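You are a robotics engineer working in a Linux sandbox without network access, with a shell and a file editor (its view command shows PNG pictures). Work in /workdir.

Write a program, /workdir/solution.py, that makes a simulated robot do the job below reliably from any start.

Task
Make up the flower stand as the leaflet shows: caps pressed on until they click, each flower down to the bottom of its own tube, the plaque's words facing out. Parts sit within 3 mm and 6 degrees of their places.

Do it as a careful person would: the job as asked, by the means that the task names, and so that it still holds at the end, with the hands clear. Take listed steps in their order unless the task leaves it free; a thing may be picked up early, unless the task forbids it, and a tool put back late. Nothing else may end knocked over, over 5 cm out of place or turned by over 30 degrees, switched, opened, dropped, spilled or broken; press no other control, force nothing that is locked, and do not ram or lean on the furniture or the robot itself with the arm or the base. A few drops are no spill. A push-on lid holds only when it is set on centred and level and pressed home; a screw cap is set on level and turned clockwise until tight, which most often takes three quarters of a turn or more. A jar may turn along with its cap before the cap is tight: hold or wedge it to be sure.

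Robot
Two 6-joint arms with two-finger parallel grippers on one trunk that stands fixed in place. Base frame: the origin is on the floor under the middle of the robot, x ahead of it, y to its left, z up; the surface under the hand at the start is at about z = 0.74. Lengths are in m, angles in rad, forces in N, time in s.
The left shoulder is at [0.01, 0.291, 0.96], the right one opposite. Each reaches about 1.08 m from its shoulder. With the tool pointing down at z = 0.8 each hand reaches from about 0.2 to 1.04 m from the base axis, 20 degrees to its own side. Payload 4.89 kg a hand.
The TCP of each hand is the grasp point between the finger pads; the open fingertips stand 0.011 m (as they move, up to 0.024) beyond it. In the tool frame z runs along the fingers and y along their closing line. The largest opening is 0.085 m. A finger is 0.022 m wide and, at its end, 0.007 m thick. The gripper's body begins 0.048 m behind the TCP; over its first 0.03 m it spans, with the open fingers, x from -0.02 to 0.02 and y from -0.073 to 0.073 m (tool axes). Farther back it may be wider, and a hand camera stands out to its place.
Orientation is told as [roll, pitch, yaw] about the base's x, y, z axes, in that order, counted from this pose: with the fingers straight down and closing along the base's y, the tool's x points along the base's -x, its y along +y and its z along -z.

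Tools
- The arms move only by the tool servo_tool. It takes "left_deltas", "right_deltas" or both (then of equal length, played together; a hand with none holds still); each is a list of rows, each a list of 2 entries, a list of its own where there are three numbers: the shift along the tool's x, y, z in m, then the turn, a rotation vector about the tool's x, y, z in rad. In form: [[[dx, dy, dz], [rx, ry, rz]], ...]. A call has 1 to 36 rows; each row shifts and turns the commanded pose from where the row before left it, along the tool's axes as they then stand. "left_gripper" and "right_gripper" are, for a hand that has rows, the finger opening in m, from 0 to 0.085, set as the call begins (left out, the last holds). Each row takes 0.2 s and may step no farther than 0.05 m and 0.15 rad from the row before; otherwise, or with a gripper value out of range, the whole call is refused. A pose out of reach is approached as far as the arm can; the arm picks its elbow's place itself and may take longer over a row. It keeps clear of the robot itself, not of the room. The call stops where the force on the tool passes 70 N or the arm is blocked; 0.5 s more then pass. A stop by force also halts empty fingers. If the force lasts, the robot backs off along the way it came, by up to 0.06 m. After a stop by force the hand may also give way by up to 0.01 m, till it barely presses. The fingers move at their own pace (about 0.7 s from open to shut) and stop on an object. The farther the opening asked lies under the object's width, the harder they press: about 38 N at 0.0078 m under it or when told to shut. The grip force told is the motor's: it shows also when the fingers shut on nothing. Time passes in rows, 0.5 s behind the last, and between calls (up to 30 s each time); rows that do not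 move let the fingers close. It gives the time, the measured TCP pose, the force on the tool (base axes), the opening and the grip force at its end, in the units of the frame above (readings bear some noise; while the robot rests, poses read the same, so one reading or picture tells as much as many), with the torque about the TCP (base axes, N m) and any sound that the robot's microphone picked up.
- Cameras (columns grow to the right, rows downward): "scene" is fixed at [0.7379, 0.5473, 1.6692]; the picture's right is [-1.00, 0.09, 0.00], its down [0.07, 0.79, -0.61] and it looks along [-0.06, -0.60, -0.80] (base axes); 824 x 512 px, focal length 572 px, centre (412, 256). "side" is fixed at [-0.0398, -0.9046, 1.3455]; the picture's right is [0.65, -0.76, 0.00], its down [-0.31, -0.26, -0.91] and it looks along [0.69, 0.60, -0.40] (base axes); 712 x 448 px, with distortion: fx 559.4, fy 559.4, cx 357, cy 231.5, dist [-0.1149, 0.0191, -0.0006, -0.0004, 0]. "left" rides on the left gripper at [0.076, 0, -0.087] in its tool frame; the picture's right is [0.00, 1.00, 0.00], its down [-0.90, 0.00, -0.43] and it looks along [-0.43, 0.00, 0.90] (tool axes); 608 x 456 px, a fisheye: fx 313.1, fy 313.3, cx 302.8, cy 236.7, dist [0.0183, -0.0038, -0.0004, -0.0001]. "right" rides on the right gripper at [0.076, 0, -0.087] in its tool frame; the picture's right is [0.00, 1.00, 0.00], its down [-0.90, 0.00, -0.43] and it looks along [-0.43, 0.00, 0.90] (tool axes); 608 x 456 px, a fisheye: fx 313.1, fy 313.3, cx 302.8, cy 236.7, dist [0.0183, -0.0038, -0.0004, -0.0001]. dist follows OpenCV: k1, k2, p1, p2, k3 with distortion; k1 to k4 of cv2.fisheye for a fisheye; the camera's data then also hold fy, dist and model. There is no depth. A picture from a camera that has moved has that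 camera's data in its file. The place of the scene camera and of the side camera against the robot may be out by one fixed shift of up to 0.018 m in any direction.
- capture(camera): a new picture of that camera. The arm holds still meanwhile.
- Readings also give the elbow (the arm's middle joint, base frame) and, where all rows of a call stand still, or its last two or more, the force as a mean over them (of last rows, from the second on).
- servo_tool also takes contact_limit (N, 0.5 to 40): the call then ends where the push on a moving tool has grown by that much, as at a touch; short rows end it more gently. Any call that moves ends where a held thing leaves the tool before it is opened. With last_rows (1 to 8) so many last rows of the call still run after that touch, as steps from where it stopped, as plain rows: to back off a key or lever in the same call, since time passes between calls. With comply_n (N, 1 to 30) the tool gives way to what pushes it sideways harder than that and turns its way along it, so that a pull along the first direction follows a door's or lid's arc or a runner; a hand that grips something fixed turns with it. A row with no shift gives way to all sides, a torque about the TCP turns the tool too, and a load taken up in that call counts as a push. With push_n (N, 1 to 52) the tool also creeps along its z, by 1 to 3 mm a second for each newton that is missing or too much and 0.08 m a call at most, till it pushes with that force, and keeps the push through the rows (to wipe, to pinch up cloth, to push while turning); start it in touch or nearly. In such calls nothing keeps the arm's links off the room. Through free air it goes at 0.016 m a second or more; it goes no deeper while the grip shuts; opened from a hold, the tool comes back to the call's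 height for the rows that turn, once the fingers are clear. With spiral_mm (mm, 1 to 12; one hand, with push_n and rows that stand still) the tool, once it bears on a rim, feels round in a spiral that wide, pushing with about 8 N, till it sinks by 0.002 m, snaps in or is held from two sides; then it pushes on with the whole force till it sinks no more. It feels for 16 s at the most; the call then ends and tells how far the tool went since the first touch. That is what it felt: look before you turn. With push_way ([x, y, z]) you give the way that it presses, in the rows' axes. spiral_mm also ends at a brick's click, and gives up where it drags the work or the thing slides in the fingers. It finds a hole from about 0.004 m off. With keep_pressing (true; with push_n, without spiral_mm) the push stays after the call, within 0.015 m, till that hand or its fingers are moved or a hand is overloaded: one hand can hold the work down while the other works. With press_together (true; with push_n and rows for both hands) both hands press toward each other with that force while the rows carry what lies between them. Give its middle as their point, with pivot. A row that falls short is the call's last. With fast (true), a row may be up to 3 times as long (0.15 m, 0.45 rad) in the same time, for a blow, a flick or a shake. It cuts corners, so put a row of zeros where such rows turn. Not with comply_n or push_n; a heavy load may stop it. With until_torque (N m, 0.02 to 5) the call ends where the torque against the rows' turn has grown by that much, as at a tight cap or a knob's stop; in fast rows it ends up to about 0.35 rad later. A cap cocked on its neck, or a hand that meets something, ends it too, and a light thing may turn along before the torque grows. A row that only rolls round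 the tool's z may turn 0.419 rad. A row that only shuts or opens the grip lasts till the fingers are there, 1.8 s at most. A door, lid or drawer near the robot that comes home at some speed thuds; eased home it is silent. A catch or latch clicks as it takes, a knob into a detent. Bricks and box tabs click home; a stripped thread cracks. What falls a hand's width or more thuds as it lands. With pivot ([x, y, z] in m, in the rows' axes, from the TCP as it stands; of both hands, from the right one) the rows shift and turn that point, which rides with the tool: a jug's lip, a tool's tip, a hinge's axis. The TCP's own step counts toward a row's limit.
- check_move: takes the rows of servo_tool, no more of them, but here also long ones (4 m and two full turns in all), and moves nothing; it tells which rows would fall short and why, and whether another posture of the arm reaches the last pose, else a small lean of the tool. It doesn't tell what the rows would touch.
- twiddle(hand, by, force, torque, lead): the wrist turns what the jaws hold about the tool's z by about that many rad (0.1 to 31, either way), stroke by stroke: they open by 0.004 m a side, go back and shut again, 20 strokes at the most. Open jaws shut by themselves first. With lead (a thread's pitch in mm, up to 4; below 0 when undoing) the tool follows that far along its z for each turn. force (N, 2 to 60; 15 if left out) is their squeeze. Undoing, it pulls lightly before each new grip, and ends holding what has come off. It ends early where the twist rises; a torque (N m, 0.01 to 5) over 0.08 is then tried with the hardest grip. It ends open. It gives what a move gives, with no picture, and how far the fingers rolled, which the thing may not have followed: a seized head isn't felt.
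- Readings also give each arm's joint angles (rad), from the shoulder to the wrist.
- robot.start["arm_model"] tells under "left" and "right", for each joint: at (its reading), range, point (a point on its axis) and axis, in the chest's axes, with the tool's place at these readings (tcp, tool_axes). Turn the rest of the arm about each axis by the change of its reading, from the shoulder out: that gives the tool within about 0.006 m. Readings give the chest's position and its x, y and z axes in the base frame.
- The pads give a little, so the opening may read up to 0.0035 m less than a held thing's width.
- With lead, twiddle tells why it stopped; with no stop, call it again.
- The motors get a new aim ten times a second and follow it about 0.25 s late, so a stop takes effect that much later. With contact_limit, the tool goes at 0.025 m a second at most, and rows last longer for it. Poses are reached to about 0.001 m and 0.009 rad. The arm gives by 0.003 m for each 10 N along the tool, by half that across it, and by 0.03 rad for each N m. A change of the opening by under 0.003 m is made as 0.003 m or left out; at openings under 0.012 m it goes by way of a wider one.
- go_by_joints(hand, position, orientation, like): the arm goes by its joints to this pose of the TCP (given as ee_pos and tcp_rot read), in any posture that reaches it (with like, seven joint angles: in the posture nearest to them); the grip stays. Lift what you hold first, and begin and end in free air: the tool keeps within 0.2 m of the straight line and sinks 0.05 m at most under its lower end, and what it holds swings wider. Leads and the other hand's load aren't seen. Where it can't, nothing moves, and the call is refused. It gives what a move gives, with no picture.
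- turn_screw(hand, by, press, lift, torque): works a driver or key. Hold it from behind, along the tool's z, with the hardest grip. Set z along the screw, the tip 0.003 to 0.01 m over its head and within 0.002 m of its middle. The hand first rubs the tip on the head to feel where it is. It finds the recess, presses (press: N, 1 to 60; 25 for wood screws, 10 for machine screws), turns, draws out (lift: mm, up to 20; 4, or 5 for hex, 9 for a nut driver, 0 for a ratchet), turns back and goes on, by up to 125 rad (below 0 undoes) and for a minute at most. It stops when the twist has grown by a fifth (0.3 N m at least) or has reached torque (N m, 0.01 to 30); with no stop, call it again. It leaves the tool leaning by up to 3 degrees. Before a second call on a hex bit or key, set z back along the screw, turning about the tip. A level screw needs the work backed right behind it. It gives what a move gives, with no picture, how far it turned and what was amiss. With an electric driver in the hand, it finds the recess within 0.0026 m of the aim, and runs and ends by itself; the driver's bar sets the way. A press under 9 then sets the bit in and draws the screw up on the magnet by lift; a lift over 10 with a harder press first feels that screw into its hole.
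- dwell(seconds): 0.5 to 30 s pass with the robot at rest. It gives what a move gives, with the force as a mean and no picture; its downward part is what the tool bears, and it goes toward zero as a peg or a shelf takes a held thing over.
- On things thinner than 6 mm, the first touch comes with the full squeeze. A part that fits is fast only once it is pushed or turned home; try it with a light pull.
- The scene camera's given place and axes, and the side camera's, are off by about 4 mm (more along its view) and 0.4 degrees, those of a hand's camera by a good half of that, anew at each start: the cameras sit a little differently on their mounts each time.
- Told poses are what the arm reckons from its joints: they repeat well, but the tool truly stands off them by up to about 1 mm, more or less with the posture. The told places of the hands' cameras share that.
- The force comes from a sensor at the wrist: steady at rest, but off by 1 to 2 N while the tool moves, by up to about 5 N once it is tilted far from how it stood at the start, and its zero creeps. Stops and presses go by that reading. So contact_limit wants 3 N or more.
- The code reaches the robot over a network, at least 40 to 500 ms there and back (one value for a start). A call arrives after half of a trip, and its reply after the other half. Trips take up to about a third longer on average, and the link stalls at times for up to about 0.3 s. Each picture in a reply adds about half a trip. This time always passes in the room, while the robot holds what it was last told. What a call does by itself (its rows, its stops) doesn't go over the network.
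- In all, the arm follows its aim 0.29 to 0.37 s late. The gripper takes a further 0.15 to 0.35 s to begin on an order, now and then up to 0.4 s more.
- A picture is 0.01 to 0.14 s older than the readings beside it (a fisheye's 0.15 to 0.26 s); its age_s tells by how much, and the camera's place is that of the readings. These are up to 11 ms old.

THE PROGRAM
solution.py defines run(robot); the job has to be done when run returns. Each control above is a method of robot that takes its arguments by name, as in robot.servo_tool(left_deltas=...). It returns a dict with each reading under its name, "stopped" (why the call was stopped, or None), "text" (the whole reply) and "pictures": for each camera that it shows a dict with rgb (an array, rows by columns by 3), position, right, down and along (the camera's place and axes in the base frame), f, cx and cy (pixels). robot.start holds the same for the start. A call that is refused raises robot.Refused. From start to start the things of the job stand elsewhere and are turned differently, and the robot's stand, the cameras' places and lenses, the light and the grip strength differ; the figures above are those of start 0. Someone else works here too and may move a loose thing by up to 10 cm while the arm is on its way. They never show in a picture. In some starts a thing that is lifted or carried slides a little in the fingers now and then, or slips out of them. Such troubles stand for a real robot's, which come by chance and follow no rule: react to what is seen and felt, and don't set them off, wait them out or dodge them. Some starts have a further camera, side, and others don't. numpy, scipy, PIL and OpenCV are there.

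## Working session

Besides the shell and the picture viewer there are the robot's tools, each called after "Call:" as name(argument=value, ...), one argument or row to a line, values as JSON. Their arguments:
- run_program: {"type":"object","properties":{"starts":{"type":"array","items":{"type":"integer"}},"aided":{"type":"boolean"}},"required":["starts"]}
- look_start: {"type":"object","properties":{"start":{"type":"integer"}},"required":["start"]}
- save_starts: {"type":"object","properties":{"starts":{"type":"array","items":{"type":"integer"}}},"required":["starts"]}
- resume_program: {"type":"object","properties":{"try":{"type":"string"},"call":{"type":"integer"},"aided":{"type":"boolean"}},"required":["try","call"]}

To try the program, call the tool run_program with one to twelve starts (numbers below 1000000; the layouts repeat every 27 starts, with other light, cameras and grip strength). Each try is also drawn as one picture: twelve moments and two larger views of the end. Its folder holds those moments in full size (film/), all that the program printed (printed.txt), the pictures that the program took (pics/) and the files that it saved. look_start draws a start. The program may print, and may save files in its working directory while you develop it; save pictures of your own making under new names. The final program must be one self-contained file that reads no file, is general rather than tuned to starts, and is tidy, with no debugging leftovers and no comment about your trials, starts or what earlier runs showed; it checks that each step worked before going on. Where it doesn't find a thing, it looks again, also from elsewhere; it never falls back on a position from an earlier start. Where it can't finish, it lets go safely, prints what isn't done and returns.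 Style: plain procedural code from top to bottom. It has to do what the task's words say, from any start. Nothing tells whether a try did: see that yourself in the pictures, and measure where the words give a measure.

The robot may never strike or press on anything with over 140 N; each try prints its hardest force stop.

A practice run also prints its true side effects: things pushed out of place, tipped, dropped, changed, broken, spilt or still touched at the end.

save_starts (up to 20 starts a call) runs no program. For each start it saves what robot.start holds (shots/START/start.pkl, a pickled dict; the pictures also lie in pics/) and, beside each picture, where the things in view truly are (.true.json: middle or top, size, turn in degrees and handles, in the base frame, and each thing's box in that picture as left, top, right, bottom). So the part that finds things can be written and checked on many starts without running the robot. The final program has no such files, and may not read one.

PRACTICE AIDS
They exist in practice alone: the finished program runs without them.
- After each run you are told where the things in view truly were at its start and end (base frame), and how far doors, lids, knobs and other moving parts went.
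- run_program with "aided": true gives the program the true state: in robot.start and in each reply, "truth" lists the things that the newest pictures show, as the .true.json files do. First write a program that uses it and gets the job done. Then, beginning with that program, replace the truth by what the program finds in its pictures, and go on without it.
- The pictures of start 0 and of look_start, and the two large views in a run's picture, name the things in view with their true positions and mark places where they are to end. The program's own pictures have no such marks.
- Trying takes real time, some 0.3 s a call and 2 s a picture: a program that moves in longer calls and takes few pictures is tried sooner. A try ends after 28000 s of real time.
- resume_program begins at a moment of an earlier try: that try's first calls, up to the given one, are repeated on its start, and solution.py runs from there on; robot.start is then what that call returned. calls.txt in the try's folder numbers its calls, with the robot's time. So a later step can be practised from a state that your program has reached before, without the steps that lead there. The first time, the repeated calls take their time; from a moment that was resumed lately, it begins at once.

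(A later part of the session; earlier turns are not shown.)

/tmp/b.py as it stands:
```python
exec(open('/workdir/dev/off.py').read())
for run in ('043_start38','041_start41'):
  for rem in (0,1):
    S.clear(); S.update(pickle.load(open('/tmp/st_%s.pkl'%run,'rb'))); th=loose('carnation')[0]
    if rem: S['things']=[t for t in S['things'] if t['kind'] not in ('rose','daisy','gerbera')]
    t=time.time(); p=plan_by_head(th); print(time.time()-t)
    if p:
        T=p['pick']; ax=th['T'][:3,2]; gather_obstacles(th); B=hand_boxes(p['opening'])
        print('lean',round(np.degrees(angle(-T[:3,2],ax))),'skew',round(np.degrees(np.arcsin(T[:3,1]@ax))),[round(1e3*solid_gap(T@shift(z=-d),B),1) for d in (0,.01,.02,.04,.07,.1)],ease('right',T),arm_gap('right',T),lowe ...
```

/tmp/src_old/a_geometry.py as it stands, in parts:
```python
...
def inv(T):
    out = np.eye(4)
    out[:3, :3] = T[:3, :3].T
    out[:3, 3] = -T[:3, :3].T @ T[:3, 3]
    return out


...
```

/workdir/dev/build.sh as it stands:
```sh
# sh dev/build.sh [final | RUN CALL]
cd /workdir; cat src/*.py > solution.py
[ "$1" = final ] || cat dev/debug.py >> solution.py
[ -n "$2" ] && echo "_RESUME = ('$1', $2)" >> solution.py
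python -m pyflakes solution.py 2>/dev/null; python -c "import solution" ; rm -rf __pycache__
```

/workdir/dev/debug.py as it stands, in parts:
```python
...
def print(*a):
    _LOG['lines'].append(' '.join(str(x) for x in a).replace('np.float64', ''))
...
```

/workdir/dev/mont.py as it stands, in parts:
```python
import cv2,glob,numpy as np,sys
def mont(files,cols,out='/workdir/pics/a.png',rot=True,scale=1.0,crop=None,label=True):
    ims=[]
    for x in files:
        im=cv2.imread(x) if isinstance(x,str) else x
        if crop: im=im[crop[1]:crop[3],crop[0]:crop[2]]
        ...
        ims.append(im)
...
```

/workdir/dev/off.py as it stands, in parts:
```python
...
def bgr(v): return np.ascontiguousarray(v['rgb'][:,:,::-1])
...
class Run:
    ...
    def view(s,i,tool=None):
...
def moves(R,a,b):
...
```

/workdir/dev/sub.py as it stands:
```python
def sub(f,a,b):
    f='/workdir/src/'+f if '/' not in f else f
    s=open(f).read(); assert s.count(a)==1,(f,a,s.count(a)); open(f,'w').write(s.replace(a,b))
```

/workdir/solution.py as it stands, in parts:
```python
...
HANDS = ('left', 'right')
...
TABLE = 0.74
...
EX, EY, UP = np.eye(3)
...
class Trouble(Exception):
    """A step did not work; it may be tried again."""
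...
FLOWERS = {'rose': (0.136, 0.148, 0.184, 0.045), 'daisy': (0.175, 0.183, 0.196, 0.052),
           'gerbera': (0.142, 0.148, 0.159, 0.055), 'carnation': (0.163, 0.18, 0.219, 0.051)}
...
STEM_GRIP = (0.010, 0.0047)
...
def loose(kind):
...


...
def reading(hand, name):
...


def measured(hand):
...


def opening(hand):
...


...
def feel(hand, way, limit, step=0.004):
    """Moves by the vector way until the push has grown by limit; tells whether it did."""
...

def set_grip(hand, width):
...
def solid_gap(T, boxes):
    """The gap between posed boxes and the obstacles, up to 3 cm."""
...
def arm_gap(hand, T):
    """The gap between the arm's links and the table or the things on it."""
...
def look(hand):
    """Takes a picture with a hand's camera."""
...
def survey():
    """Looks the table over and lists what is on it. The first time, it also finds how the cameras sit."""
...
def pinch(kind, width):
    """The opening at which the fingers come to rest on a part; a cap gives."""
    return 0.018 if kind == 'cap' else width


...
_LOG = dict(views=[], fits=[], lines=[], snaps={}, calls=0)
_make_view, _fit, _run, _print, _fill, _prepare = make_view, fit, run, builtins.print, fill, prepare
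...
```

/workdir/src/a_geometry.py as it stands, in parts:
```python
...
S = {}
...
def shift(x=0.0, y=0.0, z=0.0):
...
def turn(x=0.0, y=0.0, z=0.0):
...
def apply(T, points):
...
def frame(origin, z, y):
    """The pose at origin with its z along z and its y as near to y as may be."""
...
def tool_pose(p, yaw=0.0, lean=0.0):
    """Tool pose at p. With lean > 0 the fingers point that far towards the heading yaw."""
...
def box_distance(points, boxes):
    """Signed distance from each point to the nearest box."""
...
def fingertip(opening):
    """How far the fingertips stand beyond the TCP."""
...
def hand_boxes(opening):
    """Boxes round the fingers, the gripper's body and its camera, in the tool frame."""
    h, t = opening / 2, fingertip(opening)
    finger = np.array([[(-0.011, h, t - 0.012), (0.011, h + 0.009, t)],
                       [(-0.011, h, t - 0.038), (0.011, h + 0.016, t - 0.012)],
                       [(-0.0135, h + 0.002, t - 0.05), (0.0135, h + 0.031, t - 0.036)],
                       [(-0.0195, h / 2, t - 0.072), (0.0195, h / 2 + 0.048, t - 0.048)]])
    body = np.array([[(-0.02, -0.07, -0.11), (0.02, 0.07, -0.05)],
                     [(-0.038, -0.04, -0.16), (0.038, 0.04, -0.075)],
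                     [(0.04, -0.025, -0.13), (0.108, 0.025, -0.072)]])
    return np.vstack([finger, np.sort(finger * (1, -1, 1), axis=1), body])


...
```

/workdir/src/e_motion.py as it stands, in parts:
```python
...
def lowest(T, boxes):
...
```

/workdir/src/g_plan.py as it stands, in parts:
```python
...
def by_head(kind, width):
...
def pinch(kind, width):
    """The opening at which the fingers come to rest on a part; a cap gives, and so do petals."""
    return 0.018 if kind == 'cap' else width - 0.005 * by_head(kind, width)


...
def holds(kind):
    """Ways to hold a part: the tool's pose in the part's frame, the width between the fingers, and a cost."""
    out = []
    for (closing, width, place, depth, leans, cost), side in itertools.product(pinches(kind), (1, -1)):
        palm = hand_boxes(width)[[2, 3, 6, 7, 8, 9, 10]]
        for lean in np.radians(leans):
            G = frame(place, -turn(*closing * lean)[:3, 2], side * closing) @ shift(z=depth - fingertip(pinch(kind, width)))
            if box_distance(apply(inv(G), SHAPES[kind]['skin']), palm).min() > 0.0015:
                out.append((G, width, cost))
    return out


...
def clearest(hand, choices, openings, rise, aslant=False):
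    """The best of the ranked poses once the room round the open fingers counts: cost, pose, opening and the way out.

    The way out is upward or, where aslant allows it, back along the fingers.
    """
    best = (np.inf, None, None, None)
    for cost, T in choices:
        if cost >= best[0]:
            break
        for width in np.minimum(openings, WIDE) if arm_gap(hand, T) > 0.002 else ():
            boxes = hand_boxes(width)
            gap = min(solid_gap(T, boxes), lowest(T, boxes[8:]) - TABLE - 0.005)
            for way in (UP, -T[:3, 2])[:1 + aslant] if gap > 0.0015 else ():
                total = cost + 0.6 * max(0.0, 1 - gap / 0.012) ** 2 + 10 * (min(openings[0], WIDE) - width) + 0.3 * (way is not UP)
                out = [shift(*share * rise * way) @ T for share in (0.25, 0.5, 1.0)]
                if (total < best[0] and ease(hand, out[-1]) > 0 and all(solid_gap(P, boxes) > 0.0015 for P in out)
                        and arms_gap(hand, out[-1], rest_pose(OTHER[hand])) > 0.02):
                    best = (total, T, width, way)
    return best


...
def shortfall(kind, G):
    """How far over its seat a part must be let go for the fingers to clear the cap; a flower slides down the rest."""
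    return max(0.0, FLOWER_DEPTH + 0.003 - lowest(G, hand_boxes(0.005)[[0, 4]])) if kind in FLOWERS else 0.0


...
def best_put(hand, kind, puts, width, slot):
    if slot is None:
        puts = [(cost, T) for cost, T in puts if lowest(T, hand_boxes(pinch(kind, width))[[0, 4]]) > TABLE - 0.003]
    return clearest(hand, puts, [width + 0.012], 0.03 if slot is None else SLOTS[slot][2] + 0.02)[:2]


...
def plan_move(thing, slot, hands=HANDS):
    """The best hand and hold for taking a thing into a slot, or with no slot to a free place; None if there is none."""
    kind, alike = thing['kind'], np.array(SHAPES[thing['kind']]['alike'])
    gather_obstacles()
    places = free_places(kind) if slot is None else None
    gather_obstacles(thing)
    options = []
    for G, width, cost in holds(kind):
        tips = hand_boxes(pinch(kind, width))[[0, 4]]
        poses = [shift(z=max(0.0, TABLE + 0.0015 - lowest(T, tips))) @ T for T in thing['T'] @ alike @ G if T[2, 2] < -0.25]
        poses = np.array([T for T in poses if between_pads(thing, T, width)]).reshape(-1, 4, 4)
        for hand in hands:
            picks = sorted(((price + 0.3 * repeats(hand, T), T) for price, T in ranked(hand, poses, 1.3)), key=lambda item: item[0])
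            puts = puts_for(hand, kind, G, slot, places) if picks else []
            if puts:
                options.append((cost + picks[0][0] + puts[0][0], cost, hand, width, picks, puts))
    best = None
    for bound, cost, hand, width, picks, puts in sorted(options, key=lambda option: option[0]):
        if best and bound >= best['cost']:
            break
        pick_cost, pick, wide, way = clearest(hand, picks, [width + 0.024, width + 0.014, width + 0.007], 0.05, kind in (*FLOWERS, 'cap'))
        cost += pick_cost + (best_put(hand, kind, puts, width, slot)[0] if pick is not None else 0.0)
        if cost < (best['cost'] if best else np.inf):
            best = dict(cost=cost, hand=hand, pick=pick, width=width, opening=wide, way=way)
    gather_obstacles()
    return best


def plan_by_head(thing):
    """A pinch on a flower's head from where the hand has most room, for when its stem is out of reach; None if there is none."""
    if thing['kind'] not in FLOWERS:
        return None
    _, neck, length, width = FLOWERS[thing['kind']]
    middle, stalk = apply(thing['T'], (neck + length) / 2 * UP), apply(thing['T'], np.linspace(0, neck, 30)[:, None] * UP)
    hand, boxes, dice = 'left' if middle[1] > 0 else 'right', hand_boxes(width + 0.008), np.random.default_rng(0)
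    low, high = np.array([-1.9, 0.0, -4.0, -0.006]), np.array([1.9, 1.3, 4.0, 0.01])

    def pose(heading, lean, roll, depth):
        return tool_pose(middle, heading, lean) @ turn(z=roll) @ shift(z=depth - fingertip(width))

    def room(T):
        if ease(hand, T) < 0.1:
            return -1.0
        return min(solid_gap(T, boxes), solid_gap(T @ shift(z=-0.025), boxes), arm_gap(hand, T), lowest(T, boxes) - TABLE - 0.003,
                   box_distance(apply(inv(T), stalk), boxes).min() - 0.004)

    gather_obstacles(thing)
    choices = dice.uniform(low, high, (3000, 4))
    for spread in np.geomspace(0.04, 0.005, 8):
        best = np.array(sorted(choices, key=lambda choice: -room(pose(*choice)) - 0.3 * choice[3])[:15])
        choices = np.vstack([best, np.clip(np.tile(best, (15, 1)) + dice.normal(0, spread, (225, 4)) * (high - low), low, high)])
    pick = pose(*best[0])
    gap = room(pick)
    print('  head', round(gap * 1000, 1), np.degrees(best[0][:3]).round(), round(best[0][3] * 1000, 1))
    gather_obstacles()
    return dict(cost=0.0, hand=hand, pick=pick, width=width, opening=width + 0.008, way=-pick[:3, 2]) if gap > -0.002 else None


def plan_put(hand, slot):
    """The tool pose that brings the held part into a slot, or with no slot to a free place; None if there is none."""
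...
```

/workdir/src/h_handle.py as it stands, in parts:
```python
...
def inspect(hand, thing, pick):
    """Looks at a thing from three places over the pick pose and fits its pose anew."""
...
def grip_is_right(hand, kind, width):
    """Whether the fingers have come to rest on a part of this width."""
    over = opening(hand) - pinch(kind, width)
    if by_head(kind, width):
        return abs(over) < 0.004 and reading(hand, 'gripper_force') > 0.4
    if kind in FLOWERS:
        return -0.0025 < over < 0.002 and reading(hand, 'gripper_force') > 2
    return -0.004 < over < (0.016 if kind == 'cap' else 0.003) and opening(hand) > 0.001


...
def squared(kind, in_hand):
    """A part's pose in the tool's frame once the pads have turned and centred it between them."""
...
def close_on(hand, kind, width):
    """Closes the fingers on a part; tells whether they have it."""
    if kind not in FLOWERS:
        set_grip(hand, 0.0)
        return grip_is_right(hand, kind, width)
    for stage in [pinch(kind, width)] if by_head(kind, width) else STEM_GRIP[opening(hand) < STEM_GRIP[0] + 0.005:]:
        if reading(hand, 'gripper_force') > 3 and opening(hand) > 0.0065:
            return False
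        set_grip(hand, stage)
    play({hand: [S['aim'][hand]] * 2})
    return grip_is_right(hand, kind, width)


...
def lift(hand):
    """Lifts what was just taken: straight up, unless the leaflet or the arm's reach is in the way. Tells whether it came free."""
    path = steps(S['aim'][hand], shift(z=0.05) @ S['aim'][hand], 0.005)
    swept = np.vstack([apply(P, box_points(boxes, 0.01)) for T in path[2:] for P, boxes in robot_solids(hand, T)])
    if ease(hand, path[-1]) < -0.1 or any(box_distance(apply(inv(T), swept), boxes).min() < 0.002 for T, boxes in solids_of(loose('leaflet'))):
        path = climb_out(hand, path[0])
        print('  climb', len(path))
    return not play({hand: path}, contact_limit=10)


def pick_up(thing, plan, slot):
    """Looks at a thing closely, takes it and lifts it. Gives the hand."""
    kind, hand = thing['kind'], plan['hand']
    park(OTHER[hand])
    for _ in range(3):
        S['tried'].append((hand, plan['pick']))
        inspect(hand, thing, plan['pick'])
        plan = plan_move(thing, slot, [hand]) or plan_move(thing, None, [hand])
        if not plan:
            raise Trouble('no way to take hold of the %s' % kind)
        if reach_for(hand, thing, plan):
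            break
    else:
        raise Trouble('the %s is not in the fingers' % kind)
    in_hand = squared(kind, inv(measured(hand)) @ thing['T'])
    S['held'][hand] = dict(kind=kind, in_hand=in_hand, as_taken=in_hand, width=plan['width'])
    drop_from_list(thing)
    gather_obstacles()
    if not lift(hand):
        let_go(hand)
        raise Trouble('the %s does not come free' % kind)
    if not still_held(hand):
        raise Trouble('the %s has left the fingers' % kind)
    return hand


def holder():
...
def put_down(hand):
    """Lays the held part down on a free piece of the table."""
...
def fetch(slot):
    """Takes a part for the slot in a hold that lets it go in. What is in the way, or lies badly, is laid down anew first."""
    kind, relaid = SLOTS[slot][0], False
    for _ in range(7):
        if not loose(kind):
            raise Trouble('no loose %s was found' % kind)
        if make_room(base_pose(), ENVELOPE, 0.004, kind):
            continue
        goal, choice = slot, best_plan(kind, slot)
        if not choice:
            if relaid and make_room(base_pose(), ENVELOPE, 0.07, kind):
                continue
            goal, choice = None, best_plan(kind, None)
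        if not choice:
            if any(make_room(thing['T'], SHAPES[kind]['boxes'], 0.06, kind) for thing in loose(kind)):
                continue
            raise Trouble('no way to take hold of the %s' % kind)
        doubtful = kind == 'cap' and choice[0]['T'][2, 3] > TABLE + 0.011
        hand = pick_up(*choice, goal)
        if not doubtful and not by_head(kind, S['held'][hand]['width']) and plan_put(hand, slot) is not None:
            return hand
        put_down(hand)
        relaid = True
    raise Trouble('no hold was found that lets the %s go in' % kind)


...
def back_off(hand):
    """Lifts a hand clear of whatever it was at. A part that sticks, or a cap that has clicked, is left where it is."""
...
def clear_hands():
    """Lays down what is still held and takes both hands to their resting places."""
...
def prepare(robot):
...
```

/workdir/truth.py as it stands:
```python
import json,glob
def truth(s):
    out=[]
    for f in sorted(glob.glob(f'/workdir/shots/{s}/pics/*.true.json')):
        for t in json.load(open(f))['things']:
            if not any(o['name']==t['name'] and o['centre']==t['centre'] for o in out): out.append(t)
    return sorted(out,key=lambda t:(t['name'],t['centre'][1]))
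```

```bash
cd /workdir; cat > /tmp/e.py <<'E'
exec(open('/workdir/dev/sub.py').read())
sub('a_geometry.py', '''"""Boxes round the fingers, the gripper's body and its camera, in the tool frame."""''', '''"""Boxes in the tool frame: in pairs round the fingers, from their tips back; then round the gripper's body and its camera."""''')
sub('a_geometry.py', """                       [(-0.0195, h / 2, t - 0.072), (0.0195, h / 2 + 0.048, t - 0.048)]])""",
"""                       [(-0.0145, h / 2, t - 0.072), (0.0145, h / 2 + 0.048, t - 0.048)],
                       [(-0.0195, h / 2, t - 0.072), (0.0195, h + 0.02, t - 0.048)]])""")
sub('a_geometry.py', "    return np.vstack([finger, np.sort(finger * (1, -1, 1), axis=1), body])", "    return np.vstack([*np.stack([finger, np.sort(finger * (1, -1, 1), axis=1)], 1), body])")
sub('g_plan.py', "hand_boxes(width)[[2, 3, 6, 7, 8, 9, 10]]", "hand_boxes(width)[4:]")
sub('g_plan.py', "boxes[8:]", "boxes[-3:]")
sub('g_plan.py', "hand_boxes(0.005)[[0, 4]]", "hand_boxes(0.005)[:2]")
sub('g_plan.py', "lowest(T, hand_boxes(pinch(kind, width))[[0, 4]])", "lowest(T, hand_boxes(pinch(kind, width))[:2])")
sub('g_plan.py', "tips = hand_boxes(pinch(kind, width))[[0, 4]]", "tips = hand_boxes(pinch(kind, width))[:2]")
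sub('g_plan.py', """    low, high = np.array([-1.9, 0.0, -4.0, -0.006]), np.array([1.9, 1.3, 4.0, 0.01])

    def pose(heading, lean, roll, depth):
        return tool_pose(middle, heading, lean) @ turn(z=roll) @ shift(z=depth - fingertip(width))
""", """    low, high = np.array([-1.9, 0.0, -4.0, -0.006, -0.007]), np.array([1.9, 1.3, 4.0, 0.01, 0.007])

    def pose(heading, lean, roll, depth, aside):
        return tool_pose(middle, heading, lean) @ turn(z=roll) @ shift(aside, 0, depth - fingertip(width))
""")
sub('g_plan.py', "(3000, 4))", "(3000, 5))")
sub('g_plan.py', "(225, 4))", "(225, 5))")
sub('g_plan.py', "-room(pose(*choice)) - 0.3 * choice[3])", "0.3 * abs(choice[4]) - 0.3 * choice[3] - min(0.008, room(pose(*choice))))")
sub('g_plan.py', "round(best[0][3] * 1000, 1))", "(best[0][3:] * 1000).round(1))")
E
python /tmp/e.py; cat >> /tmp/b.py <<'E'
        q=apply(inv(T),S['obstacles'].data); d=box_distance(q,B); k=d.argmin(); print(S['obstacles'].data[k]*1e3,q[k]*1e3)
E
python /tmp/b.py
```

```text
  head 8.2 [ 43.  33. -26.] [-0.5  0. ]
6.021730661392212
lean 51 skew 24 [np.float64(10.6), np.float64(10.6), np.float64(13.0), np.float64(3.8), np.float64(1.4), np.float64(1.4)] 0.2740836742174496 0.01692604782838507 0.011232573818461988
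[ 983.66 -109.99  784.24] [-20.42  50.29  -5.14]
  head 8.1 [  61.   48. -182.] [8.7 1.1]
4.134968996047974
lean 41 skew -23 [np.float64(11.7), np.float64(11.8), np.float64(15.8), np.float64(23.2), 30.0, 30.0] 0.18774954778515449 0.016174576550265662 0.011137172989957311
[ 983.66 -109.99  784.24] [ 15.22 -56.46  -1.74]
  head 0.1 [  71.   59. -203.] [-2.3  2. ]
6.269518136978149
lean 98 skew -54 [np.float64(0.4), np.float64(1.7), np.float64(3.2), np.float64(12.2), np.float64(20.3), np.float64(28.8)] 0.2536203681188992 0.0034317031851579527 0.003107824579619889
[1005.22 -270.42  887.04] [ 84.74  25.36 -72.34]
  head 0.1 [  71.   59. -203.] [-2.3  2. ]
7.328019618988037
lean 98 skew -54 [np.float64(0.4), np.float64(1.7), np.float64(3.2), np.float64(12.2), np.float64(20.3), np.float64(28.8)] 0.2536203681188992 0.0034317031851579527 0.003107824579619889
[1005.22 -270.42  887.04] [ 84.74  25.36 -72.34]
```

```bash
cd /workdir; cat > /tmp/e.py <<'E'
exec(open('/workdir/dev/sub.py').read())
sub('g_plan.py', '''    """The opening at which the fingers come to rest on a part; a cap gives, and so do petals."""
    return 0.018 if kind == 'cap' else width - 0.005 * by_head(kind, width)
''', '''    """The opening at which the fingers come to rest on a part; a cap gives."""
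    return 0.018 if kind == 'cap' else width
''')
sub('g_plan.py', """    hand, boxes, dice = 'left' if middle[1] > 0 else 'right', hand_boxes(width + 0.008), np.random.default_rng(0)
""", """    hand, dice = 'left' if middle[1] > 0 else 'right', np.random.default_rng(0)
    boxes = hand_boxes(width + 0.008) - [0.08 * UP, 0 * UP]  # with the way in and out
""")
sub('g_plan.py', "solid_gap(T, boxes), solid_gap(T @ shift(z=-0.025), boxes), arm_gap(hand, T), lowest", "solid_gap(T, boxes), arm_gap(hand, T), lowest")
sub('h_handle.py', """        return abs(over) < 0.004 and reading(hand, 'gripper_force') > 0.4""", """        return reading(hand, 'gripper_force') > 0.4""")
sub('h_handle.py', """    for stage in [pinch(kind, width)] if by_head(kind, width) else STEM_GRIP[opening(hand) < STEM_GRIP[0] + 0.005:]:
""", """    if by_head(kind, width):  # petals give, so the fingers close in steps until they press lightly
        for stage in np.arange(width - 0.003, 0.022, -0.0035):
            set_grip(hand, stage)
            print('  stage', round(stage * 1000, 1), round(opening(hand) * 1000, 1), reading(hand, 'gripper_force'))
            if reading(hand, 'gripper_force') > 1.4:
                return True
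        return False
    for stage in STEM_GRIP[opening(hand) < STEM_GRIP[0] + 0.005:]:
""")
sub('h_handle.py', """        plan = plan_move(thing, slot, [hand]) or plan_move(thing, None, [hand])
""", """        plan = plan_by_head(thing) if by_head(kind, plan['width']) else plan_move(thing, slot, [hand]) or plan_move(thing, None, [hand])
""")
sub('h_handle.py', """    in_hand = squared(kind, inv(measured(hand)) @ thing['T'])
""", """    in_hand = inv(measured(hand)) @ thing['T']
    in_hand = in_hand if by_head(kind, plan['width']) else squared(kind, in_hand)
""")
sub('h_handle.py', '''    """Lifts what was just taken: straight up, unless the leaflet or the arm's reach is in the way. Tells whether it came free."""
''', '''    """Lifts what was just taken: straight up, unless the leaflet or the arm's reach is in the way. Tells whether it came free."""
    if by_head(S['held'][hand]['kind'], S['held'][hand]['width']):
        return not feel(hand, -0.08 * S['aim'][hand][:3, 2], 10, 0.005)
''')
sub('h_handle.py', """                continue
            raise Trouble('no way to take hold of the %s' % kind)
        doubtful = kind == 'cap' and choice[0]['T'][2, 3] > TABLE + 0.011
        hand = pick_up(*choice, goal)
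        if not doubtful and not by_head(kind, S['held'][hand]['width']) and plan_put(hand, slot) is not None:""",
"""                continue
            choice = loose(kind)[0], plan_by_head(loose(kind)[0])
        if not choice[1]:
            raise Trouble('no way to take hold of the %s' % kind)
        doubtful = by_head(kind, choice[1]['width']) or (kind == 'cap' and choice[0]['T'][2, 3] > TABLE + 0.011)
        hand = pick_up(*choice, goal)
        if not doubtful and plan_put(hand, slot) is not None:""")
E
python /tmp/e.py; python /tmp/b.py; cat > dev/exp21.py <<'E'
def _run(robot):
    prepare(robot); survey(); S['tried'] = []
    hard = not plan_move(loose('carnation')[0], None)
    for kind in ['carnation'] if hard else FLOWERS:
        for attempt in range(3):
            try:
                if attempt:
                    for hand in HANDS: back_off(hand)
                    if holder(): put_down(holder())
                    survey()
                thing = loose(kind)[0]
                plan = plan_by_head(thing)
                if not plan:
                    _print(kind, 'no plan'); break
                hand = pick_up(thing, plan, None)
                look(hand)
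                put_down(hand)
                thing = loose(kind)[0]; plan = plan_move(thing, None)
                inspect(plan['hand'], thing, plan['pick'])
                break
            except Trouble as t:
                print('TROUBLE', t)
    clear_hands()
    _print(' ; '.join(l.strip() for l in _LOG['lines'] if l.startswith(('  stage', '  head', '  look', '  there', 'TROU'))))
E
sh dev/build.sh; cat dev/exp21.py >> solution.py; python -c "import solution"; rm -rf __pycache__
```

```text
  head 8.2 [ 34.  28. -36.] [-1.3  0.4]
5.1337597370147705
lean 56 skew 25 [np.float64(8.2), np.float64(8.9), np.float64(10.2), np.float64(14.7), np.float64(15.2), np.float64(15.2)] 0.1521411993120338 0.03136135216047006 0.011847240430501116
[ 980.19 -109.89  786.23] [-19.11  51.56 -10.75]
  head 8.1 [  61.   48. -182.] [8.7 1.1]
3.6336631774902344
lean 41 skew -23 [np.float64(11.7), np.float64(11.8), np.float64(15.8), np.float64(23.2), 30.0, 30.0] 0.18774954778515449 0.016174576550265662 0.011137172989957311
[ 983.66 -109.99  784.24] [ 15.22 -56.46  -1.74]
  head 0.8 [  73.   60. -202.] [-2.5  2.5]
6.155785083770752
lean 98 skew -54 [np.float64(1.1), np.float64(2.8), np.float64(5.7), np.float64(13.8), np.float64(21.9), np.float64(21.9)] 0.14881301688271711 0.0013788658265671966 0.0038444026828610145
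[1005.22 -270.42  887.04] [ 86.13  23.28 -70.94]
  head 0.8 [  73.   60. -202.] [-2.5  2.5]
6.523942232131958
lean 98 skew -54 [np.float64(1.1), np.float64(2.8), np.float64(5.7), np.float64(13.8), np.float64(21.9), np.float64(21.9)] 0.14881301688271711 0.0013788658265671966 0.0038444026828610145
[1005.22 -270.42  887.04] [ 86.13  23.28 -70.94]
```

Call:
run_program(
  starts=[38,41,3,2],
)

```text
start 38: the program ran to its end; ended at 517 s after 247 calls; force stops 0; side effects: none; picture: runs/045_start38/film.png
truly, at the start (base frame, m): slate stand base middle [0.743, 0.016, 0.752], turned -91.0 degrees; stand post middle [0.472, 0.104, 0.78], turned -51.0 degrees; stand post middle [0.869, 0.001, 0.78], turned 17.0 degrees; top rail middle [0.628, 0.017, 0.746], turned -90.0 degrees; water tube middle [0.909, 0.414, 0.805], turned -90.0 degrees; short rose middle [1.025, -0.363, 0.752], turned -146.0 degrees; water tube middle [0.909, 0.354, 0.805], turned -90.0 degrees; short daisy middle [0.946, -0.317, 0.836], turned -69.0 degrees; water tube middle [0.908, 0.294, 0.805], turned -90.0 degrees; short gerbera middle [0.73, -0.4, 0.755], turned -70.0 degrees; water tube middle [0.908, 0.234, 0.805], turned -90.0 degrees; short carnation middle [1.106, -0.082, 0.755], turned 139.0 degrees; gift plaque middle [0.764, -0.216, 0.772], turned -94.0 degrees; tube cap middle [0.69, 0.41, 0.747], turned -23.0 degrees; tube cap middle [0.733, 0.465, 0.747], turned 88.0 degrees; tube cap middle [0.746, 0.545, 0.747], turned -35.0 degrees
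truly, at the end (base frame, m): slate stand base middle [0.743, 0.016, 0.752], turned -91.0 degrees; stand post middle [0.472, 0.104, 0.78], turned -51.0 degrees; stand post middle [0.869, 0.001, 0.78], turned 17.0 degrees; top rail middle [0.628, 0.017, 0.746], turned -90.0 degrees; water tube middle [0.909, 0.414, 0.805], turned -90.0 degrees; short rose middle [1.025, -0.363, 0.752], turned -146.0 degrees; water tube middle [0.909, 0.354, 0.805], turned -90.0 degrees; short daisy middle [0.946, -0.317, 0.836], turned -69.0 degrees; water tube middle [0.908, 0.294, 0.805], turned -90.0 degrees; short gerbera middle [0.73, -0.4, 0.755], turned -70.0 degrees; water tube middle [0.908, 0.234, 0.805], turned -90.0 degrees; short carnation middle [0.454, -0.08, 0.755], turned -128.0 degrees; gift plaque middle [0.764, -0.216, 0.772], turned -94.0 degrees; tube cap middle [0.69, 0.41, 0.747], turned -23.0 degrees; tube cap middle [0.733, 0.465, 0.747], turned 88.0 degrees; tube cap middle [0.746, 0.545, 0.747], turned -35.0 degrees
head 8.9 [ 37.  29. -35.] [-0.7  0. ] ; look carnation 0.98 [0.8 3.5] ; head 8.0 [ 34.  27. -37.] [-0.3  0.3] ; there 33 0.66 ; stage 48.0 47.9 0.0 ; stage 44.5 44.1 8.7 ; TROUBLE stopped in row 2 (right hand): the held thing left the tool ; head 8.2 [ 32.  29. -41.] [-1.2  0.1] ; look carnation 0.97 [0.3 4.6] ; head 7.9 [ 44.  29. 141.] [-0.7  1.1] ; there 0 0.0 ; stage 48.0 48.6 0.1 ; stage 44.5 44.8 0.1 ; stage 41.0 42.0 3.8 ; look carnation 0.96 [14.  67.8]
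placed 0 cpu 98 MB 416 | TROUBLE stopped in row 2 (right hand): the held thing left the tool

start 41: the program ran to its end; ended at 637 s after 284 calls; force stops 0; side effects: none; picture: runs/045_start41/film.png
truly, at the start (base frame, m): slate stand base middle [0.7, -0.097, 0.752], turned -93.0 degrees; stand post middle [0.857, 0.392, 0.78], turned -86.0 degrees; stand post middle [0.829, -0.067, 0.78], turned -151.0 degrees; top rail middle [0.576, -0.012, 0.746], turned -92.0 degrees; water tube middle [0.826, 0.324, 0.805], turned -84.0 degrees; short rose middle [0.72, -0.453, 0.752], turned 36.0 degrees; water tube middle [0.832, 0.264, 0.805], turned -84.0 degrees; short daisy middle [0.688, -0.63, 0.754], turned 61.0 degrees; water tube middle [0.838, 0.205, 0.805], turned -84.0 degrees; short gerbera middle [0.574, -0.432, 0.755], turned -62.0 degrees; water tube middle [0.844, 0.145, 0.805], turned -84.0 degrees; short carnation middle [1.081, -0.227, 0.834], turned -53.0 degrees; gift plaque middle [0.564, -0.247, 0.772], turned -95.0 degrees; tube cap middle [0.916, 0.244, 0.747], turned -16.0 degrees; tube cap middle [0.62, 0.234, 0.747], turned 36.0 degrees; tube cap middle [0.466, 0.166, 0.747], turned -71.0 degrees
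truly, at the end (base frame, m): slate stand base middle [0.7, -0.097, 0.752], turned -93.0 degrees; stand post middle [0.857, 0.392, 0.78], turned -86.0 degrees; stand post middle [0.829, -0.067, 0.78], turned -151.0 degrees; top rail middle [0.576, -0.012, 0.746], turned -92.0 degrees; water tube middle [0.826, 0.324, 0.805], turned -84.0 degrees; short rose middle [0.72, -0.453, 0.752], turned 36.0 degrees; water tube middle [0.832, 0.264, 0.805], turned -84.0 degrees; short daisy middle [0.688, -0.63, 0.754], turned 61.0 degrees; water tube middle [0.838, 0.205, 0.805], turned -84.0 degrees; short gerbera middle [0.574, -0.432, 0.755], turned -62.0 degrees; water tube middle [0.844, 0.145, 0.805], turned -84.0 degrees; short carnation middle [1.068, -0.246, 0.834], turned -51.0 degrees; gift plaque middle [0.564, -0.247, 0.772], turned -95.0 degrees; tube cap middle [0.916, 0.244, 0.747], turned -16.0 degrees; tube cap middle [0.62, 0.234, 0.747], turned 36.0 degrees; tube cap middle [0.466, 0.166, 0.747], turned -71.0 degrees
head 1.0 [  74.   60. -201.] [-2.3  3. ] ; TROUBLE no room to look at the carnation ; head 0.9 [  75.   58. -199.] [-5.7  3.3] ; TROUBLE no room to look at the carnation ; head 1.0 [  73.   61. -202.] [-3.9  3.7] ; look carnation 0.89 [0.9 2.8] ; head 1.4 [  73.   58. -202.] [-4.2  1.4] ; there 57 0.92 ; stage 48.0 47.6 0.0 ; stage 44.5 44.9 0.1 ; stage 41.0 40.8 0.2 ; stage 37.5 38.1 1.0 ; stage 34.0 35.7 6.3 ; TROUBLE stopped in row 9 (right hand): the held thing left the tool
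placed 0 cpu 135 MB 415 | TROUBLE no room to look at the carnation | TROUBLE no room to look at the carnation | TROUBLE stopped in row 9 (right hand): the held thing left the tool

start 3: the program ran to its end; ended at 1051 s after 529 calls; force stops 0; side effects: none; picture: runs/045_start3/film.png
truly, at the start (base frame, m): slate stand base middle [0.61, -0.057, 0.752], turned -91.0 degrees; stand post middle [0.9, 0.21, 0.78], turned 128.0 degrees; stand post middle [0.461, 0.308, 0.78], turned -32.0 degrees; top rail middle [0.428, -0.222, 0.746], turned 72.0 degrees; water tube middle [0.746, 0.319, 0.805], turned -96.0 degrees; short rose middle [0.578, -0.464, 0.752], turned -100.0 degrees; water tube middle [0.74, 0.259, 0.805], turned -96.0 degrees; short daisy middle [0.858, -0.438, 0.754], turned 2.0 degrees; water tube middle [0.734, 0.199, 0.805], turned -96.0 degrees; short gerbera middle [0.806, -0.381, 0.755], turned 77.0 degrees; water tube middle [0.728, 0.14, 0.805], turned -96.0 degrees; short carnation middle [0.757, -0.163, 0.755], turned 143.0 degrees; gift plaque middle [0.549, -0.336, 0.772], turned -100.0 degrees; tube cap middle [0.773, -0.048, 0.747], turned 85.0 degrees; tube cap middle [0.695, -0.083, 0.747], turned 59.0 degrees; tube cap middle [0.489, -0.011, 0.747], turned -1.0 degrees
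truly, at the end (base frame, m): slate stand base middle [0.61, -0.057, 0.752], turned -91.0 degrees; stand post middle [0.9, 0.21, 0.78], turned 128.0 degrees; stand post middle [0.461, 0.308, 0.78], turned -32.0 degrees; top rail middle [0.428, -0.222, 0.746], turned 72.0 degrees; water tube middle [0.746, 0.319, 0.805], turned -96.0 degrees; short rose middle [0.566, 0.448, 0.753], turned 84.0 degrees; water tube middle [0.74, 0.259, 0.805], turned -96.0 degrees; short daisy middle [0.473, -0.491, 0.754], turned -177.0 degrees; water tube middle [0.734, 0.199, 0.805], turned -96.0 degrees; short gerbera middle [0.78, -0.385, 0.755], turned 53.0 degrees; water tube middle [0.728, 0.14, 0.805], turned -96.0 degrees; short carnation middle [0.371, -0.016, 0.755], turned -175.0 degrees; gift plaque middle [0.549, -0.336, 0.772], turned -100.0 degrees; tube cap middle [0.773, -0.048, 0.747], turned 85.0 degrees; tube cap middle [0.695, -0.083, 0.747], turned 59.0 degrees; tube cap middle [0.489, -0.011, 0.747], turned -1.0 degrees
 52.4 0.1 ; stage 48.5 48.4 0.0 ; stage 45.0 45.2 0.0 ; stage 41.5 41.2 0.0 ; stage 38.0 38.4 0.0 ; stage 34.5 34.4 0.4 ; stage 31.0 30.4 0.0 ; stage 27.5 26.4 0.5 ; stage 24.0 23.6 0.0 ; look gerbera 0.9 [ 13.7 107.1] ; head 8.9 [-88.  23. -85.] [10. -0.] ; there 45 0.82 ; stage 52.0 52.0 0.0 ; stage 48.5 48.8 0.0 ; stage 45.0 44.8 0.0 ; stage 41.5 42.0 0.1 ; stage 38.0 38.0 0.1 ; stage 34.5 34.8 0.2 ; stage 31.0 30.8 0.0 ; stage 27.5 28.0 0.1 ; stage 24.0 24.0 1.0 ; look gerbera 0.92 [ 6.5 40.7] ; head 8.8 [-99.  22. -91.] [10.  0.] ; there 40 0.51 ; stage 52.0 52.8 0.0 ; stage 48.5 48.8 0.1 ; stage 45.0 44.8 0.0 ; stage 41.5 41.6 0.0 ; stage 38.0 37.6 0.1 ; stage 34.5 34.8 0.0 ; stage 31.0 30.8 0.2 ; stage 27.5 27.6 0.1 ; stage 24.0 23.6 0.2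 ; TROUBLE the gerbera is not in the fingers ; head 8.3 [-79.  18. -70.] [ 5.4 -0.1] ; look gerbera 0.96 [0.9 2.6] ; head 8.0 [-98.  20. -89.] [6.8 0.4] ; there 62 0.75 ; stage 52.0 52.0 0.0 ; stage 48.5 48.8 0.0 ; stage 45.0 44.8 0.0 ; stage 41.5 41.6 0.1 ; stage 38.0 37.6 0.1 ; stage 34.5 34.8 0.2 ; stage 31.0 30.8 0.3 ; stage 27.5 28.0 0.0 ; stage 24.0 24.8 2.4 ; TROUBLE stopped in row 2 (right hand): the held thing left the tool ; head 8.0 [-90.  18. -88.] [4.9 0. ] ; look gerbera 0.87 [1.1 6.5] ; head 8.2 [-91.  19. -79.] [ 5.3 -0. ] ; there 60 0.69 ; stage 52.0 52.4 0.0 ; stage 48.5 48.4 0.0 ; stage 45.0 45.2 0.1 ; stage 41.5 41.2 0.1 ; stage 38.0 38.4 0.1 ; stage 34.5 34.4 0.4 ; stage 31.0 31.6 0.3 ; stage 27.5 27.6 0.5 ; stage 24.0 26.0 5.0 ; TROUBLE stopped in row 2 (right hand): the held thing left the tool ; head 8.0 [18.  9. 10.] [9.8 0.2] ; look carnation 0.89 [0.9 2.9] ; head 8.7 [15.  4. 12.] [10. -0.] ; there 66 0.87 ; stage 48.0 48.4 0.1 ; stage 44.5 45.2 1.7 ; TROUBLE the carnation has left the fingers ; head 8.1 [ -5.   0. -10.] [9.9 0. ] ; look carnation 0.9 [ 1.2 12.3] ; head 8.9 [22.  1. 16.] [ 9.9 -0.8] ; there 47 0.9 ; stage 48.0 47.6 0.1 ; stage 44.5 45.6 1.6 ; look carnation 0.97 [ 4.9 57.1]
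placed 0 cpu 296 MB 370 | TROUBLE stopped in row 1 (right hand): the held thing left the tool | TROUBLE stopped in row 32 (right hand): the held thing left the tool | TROUBLE the rose is not where it was seen | TROUBLE stopped in row 10 (right hand): the held thing left the tool | TROUBLE the gerbera is not in the fingers | TROUBLE stopped in row 2 (right hand): the held thing left the tool | TROUBLE stopped in row 2 (right hand): the held thing left the tool | TROUBLE the carnation has left the fingers

start 2: the program ran to its end; ended at 641 s after 314 calls; force stops 0; side effects: ts gerbera on the floor; picture: runs/045_start2/film.png
truly, at the start (base frame, m): slate stand base middle [0.607, 0.053, 0.752], turned -92.0 degrees; stand post middle [0.502, 0.438, 0.78], turned -102.0 degrees; stand post middle [0.569, 0.26, 0.78], turned -161.0 degrees; top rail middle [0.471, -0.04, 0.746], turned 86.0 degrees; water tube middle [0.739, 0.38, 0.805], turned -84.0 degrees; short rose middle [0.485, -0.211, 0.752], turned -73.0 degrees; water tube middle [0.744, 0.321, 0.805], turned -84.0 degrees; short daisy middle [0.861, -0.454, 0.754], turned -169.0 degrees; water tube middle [0.75, 0.261, 0.805], turned -84.0 degrees; short gerbera middle [0.547, -0.412, 0.755], turned 141.0 degrees; water tube middle [0.756, 0.201, 0.805], turned -84.0 degrees; short carnation middle [0.759, -0.07, 0.754], turned -151.0 degrees; gift plaque middle [0.616, -0.211, 0.772], turned -103.0 degrees; tube cap middle [0.469, 0.362, 0.747], turned -115.0 degrees; tube cap middle [0.51, 0.213, 0.747], turned -31.0 degrees; tube cap middle [0.829, 0.43, 0.747], turned 90.0 degrees
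truly, at the end (base frame, m): slate stand base middle [0.607, 0.053, 0.752], turned -92.0 degrees; stand post middle [0.502, 0.438, 0.78], turned -102.0 degrees; stand post middle [0.569, 0.26, 0.78], turned -161.0 degrees; top rail middle [0.471, -0.04, 0.746], turned 86.0 degrees; water tube middle [0.739, 0.38, 0.805], turned -84.0 degrees; short rose middle [0.377, -0.298, 0.752], turned 135.0 degrees; water tube middle [0.744, 0.321, 0.805], turned -84.0 degrees; short daisy middle [0.528, -0.319, 0.754], turned 92.0 degrees; water tube middle [0.75, 0.261, 0.805], turned -84.0 degrees; short gerbera middle [0.022, -0.463, 0.014], turned -52.0 degrees; water tube middle [0.756, 0.201, 0.805], turned -84.0 degrees; short carnation middle [0.759, -0.07, 0.754], turned -151.0 degrees; gift plaque middle [0.616, -0.211, 0.772], turned -103.0 degrees; tube cap middle [0.469, 0.362, 0.747], turned -115.0 degrees; tube cap middle [0.51, 0.213, 0.747], turned -31.0 degrees; tube cap middle [0.829, 0.43, 0.747], turned 90.0 degrees
placed 0 cpu 159 MB 374 | TROUBLE stopped in row 3 (right hand): the held thing left the tool | TROUBLE the daisy is not where it was seen | TROUBLE stopped in row 1 (right hand): the held thing left the tool | CRASH Traceback (most recent call last):
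  File "solution.py", line 2156, in run
    _run(_Counted(robot))
    ~~~~^^^^^^^^^^^^^^^^^
  File "solution.py", line 2173, in _run
    thing = loose(kind)[0]
```

```bash
cd /workdir
grep -v "  base \[" runs/045_start2/log.txt | sed 's/  */ /g' | cut -c1-100 | tr '\n' ';' | cut -c1-2500; echo; cat > /tmp/a.py <<'E'
exec(open('/workdir/dev/off.py').read())
for run in ('045_start41','045_start38'):
    R=Run(run); L=R.log['lines']
    for i,l in enumerate(L):
        if 'left the tool' in l: moves(R,i-2,i); print()
R=Run('045_start41'); V=R.log['views']; i=[k for k,l in enumerate(R.log['lines']) if 'there' in l][0]
ids=[k for k,v in enumerate(V) if v['line']==i]; print(ids,len(V))
ims=[bgr(R.view(k)) for k in (ids[0]-1,ids[0])]
R=Run('045_start38'); V=R.log['views']
for i in [k for k,l in enumerate(R.log['lines']) if 'there' in l]:
    ids=[k for k,v in enumerate(V) if v['line']==i]; ims+=[bgr(R.view(ids[0]))]
ims+=[bgr(R.view(ids[0]+1))]
ims.append(cv2.rotate(cv2.imread(sorted(glob.glob('runs/045_start41/film/*'))[-1]),cv2.ROTATE_180)[:456,:608])
mont([(255*(im/255.)**0.7).astype(np.uint8) for im in ims],3)
E
python /tmp/a.py | cut -c1-200
```

```text
0 base found 0.96;1 base found 0.96;2 missing [];3 base found 1.0;4 missing [];5 head 9.8 [ 65. 1. -159.] [10. 0.];6 look rose 0.94 [0.9 1. ];7 head 8.5 [ -20. 7. -197.] [10. -0.];8 plan right 0.0 [ 0.414 -0.235 0.775] 7 0.053 [-0.1 0. 1. ];9 there 49 0.91;10 stage 42.0 42.4 0.1;11 stage 38.5 38.7 1.9;12 grip 38.7 1.9;13 put down [ 0.429 -0.243 0.777] 7;14 look rose 0.96 [ 5.6 34. ];15 head 11.9 [ -15. 2. -125.] [10. 0.];16 look daisy 0.97 [0.4 2.8];17 head 10.8 [ -14. 4. -132.] [10. 0.];18 plan right 0.0 [ 0.844 -0.363 0.775] 4 0.06 [-0.1 0. 1. ];19 there 53 0.91;20 stage 49.0 49.3 0.3;21 stage 45.5 46.1 3.4;22 grip 46.1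 3.4;23 TROUBLE stopped in row 3 (right hand): the held thing left the tool;24 put down [ 0.619 -0.322 0.78 ] 11;25 base found 0.96;26 missing [];27 head 10.2 [ -12. 6. -136.] [10. -0.];28 look daisy 0.95 [0.6 4.6];29 head 10.1 [ -12. 6. -136.] [10. -0.];30 plan right 0.0 [ 0.842 -0.367 0.776] 6 0.06 [-0.1 0. 1. ];31 there 66 0.93;32 stage 49.0 49.3 0.1;33 stage 45.5 45.1 0.0;34 stage 42.0 42.4 0.1;35 stage 38.5 38.4 0.0;36 stage 35.0 35.2 0.0;37 stage 31.5 31.2 0.0;38 stage 28.0 27.5 0.0;39 stage 24.5 24.8 0.0;40 grip 24.8 0.0;41 look daisy 0.07 [ 0.7 29.5];42 TROUBLE the daisy is not where it was seen;43 base found 0.96;44 missing [];45 head 11.5 [88. 12. 4.] [10. -0.];46 short 3.3 4 [0.4, 0.0, 0.4];47 look daisy 0.94 [0.7 8.3];48 head 12.9 [ 54. 1. -24.] [10. 0.];49 plan right 0.0 [ 0.847 -0.37 0.775] 1 0.06 [-0. -0. 1.];50 there 48 0.91;51 stage 49.0 49.3 1.6;52 grip 49.3 1.6;53 put down [ 0.618 -0.32 0.78 ] 2;54 look daisy 0.95 [ 1.7 26.4];55 head 13.6 [-96. 6. -79.] [10. -0.];56 look gerbera 0.93 [1.6 4.1];57 head 8.9 [68. 13. 78.] [10. 0.];58 plan right 0.0 [ 0.471 -0.405 0.779] 13 0.063 [-0.1 -0.2 1. ];59 there 44 0.78;60 TROUBLE stopped in row 1 (right hand): the held thing left the tool;61 base found 0.96;62 missing ['gerbera'];63 short 3.5 12 [2.2, 0.4, 0.3];64 base found 1.0;65 missing ['gerbera'];66 CRASH Traceback (most recent call last):; File "solution.py", line 2156, in run; _run(_Counted(robot)); ~~~~^^^^^^^^^^^^^^^^^; File "solution.py", line 2173, in _run; thing = loose(kind)[0]; ~~~~~~~~~~~^^^;IndexError: list index out of range;;

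272 L30 r 1 [1018.3 -260.4  776.2] miss [-0.2  0.1  0.7] [ 1.  2. -4.] F [1.5, 0.0, 3.7] w35.7 {'right_gripper': 0.03399999999999998} 
273 L32 r 16 [1007.  -295.6  800.2] miss [  8.6  29.9 -17.4] [-3.  1. -2.] F [1.9, 0.6, 2.2] w37.7 {'contact_limit': 10} stopped in row 9 (right hand): the held thing left the tool; the commanded pose

116 L13 r 1 [1025.6 -143.6  783.9] miss [ 0.3 -0.5  0.3] [ 6.  1. -2.] F [0.8, -1.7, 1.8] w44.1 {'right_gripper': 0.04449999999999999} 
117 L15 r 16 [1022.2 -145.5  792.2] miss [ 27.1  18.  -62.6] [ 6.  0. -2.] F [1.0, -1.3, 1.1] w44.8 {'contact_limit': 10} stopped in row 2 (right hand): the held thing left the tool; the commanded pos

[91] 92
```

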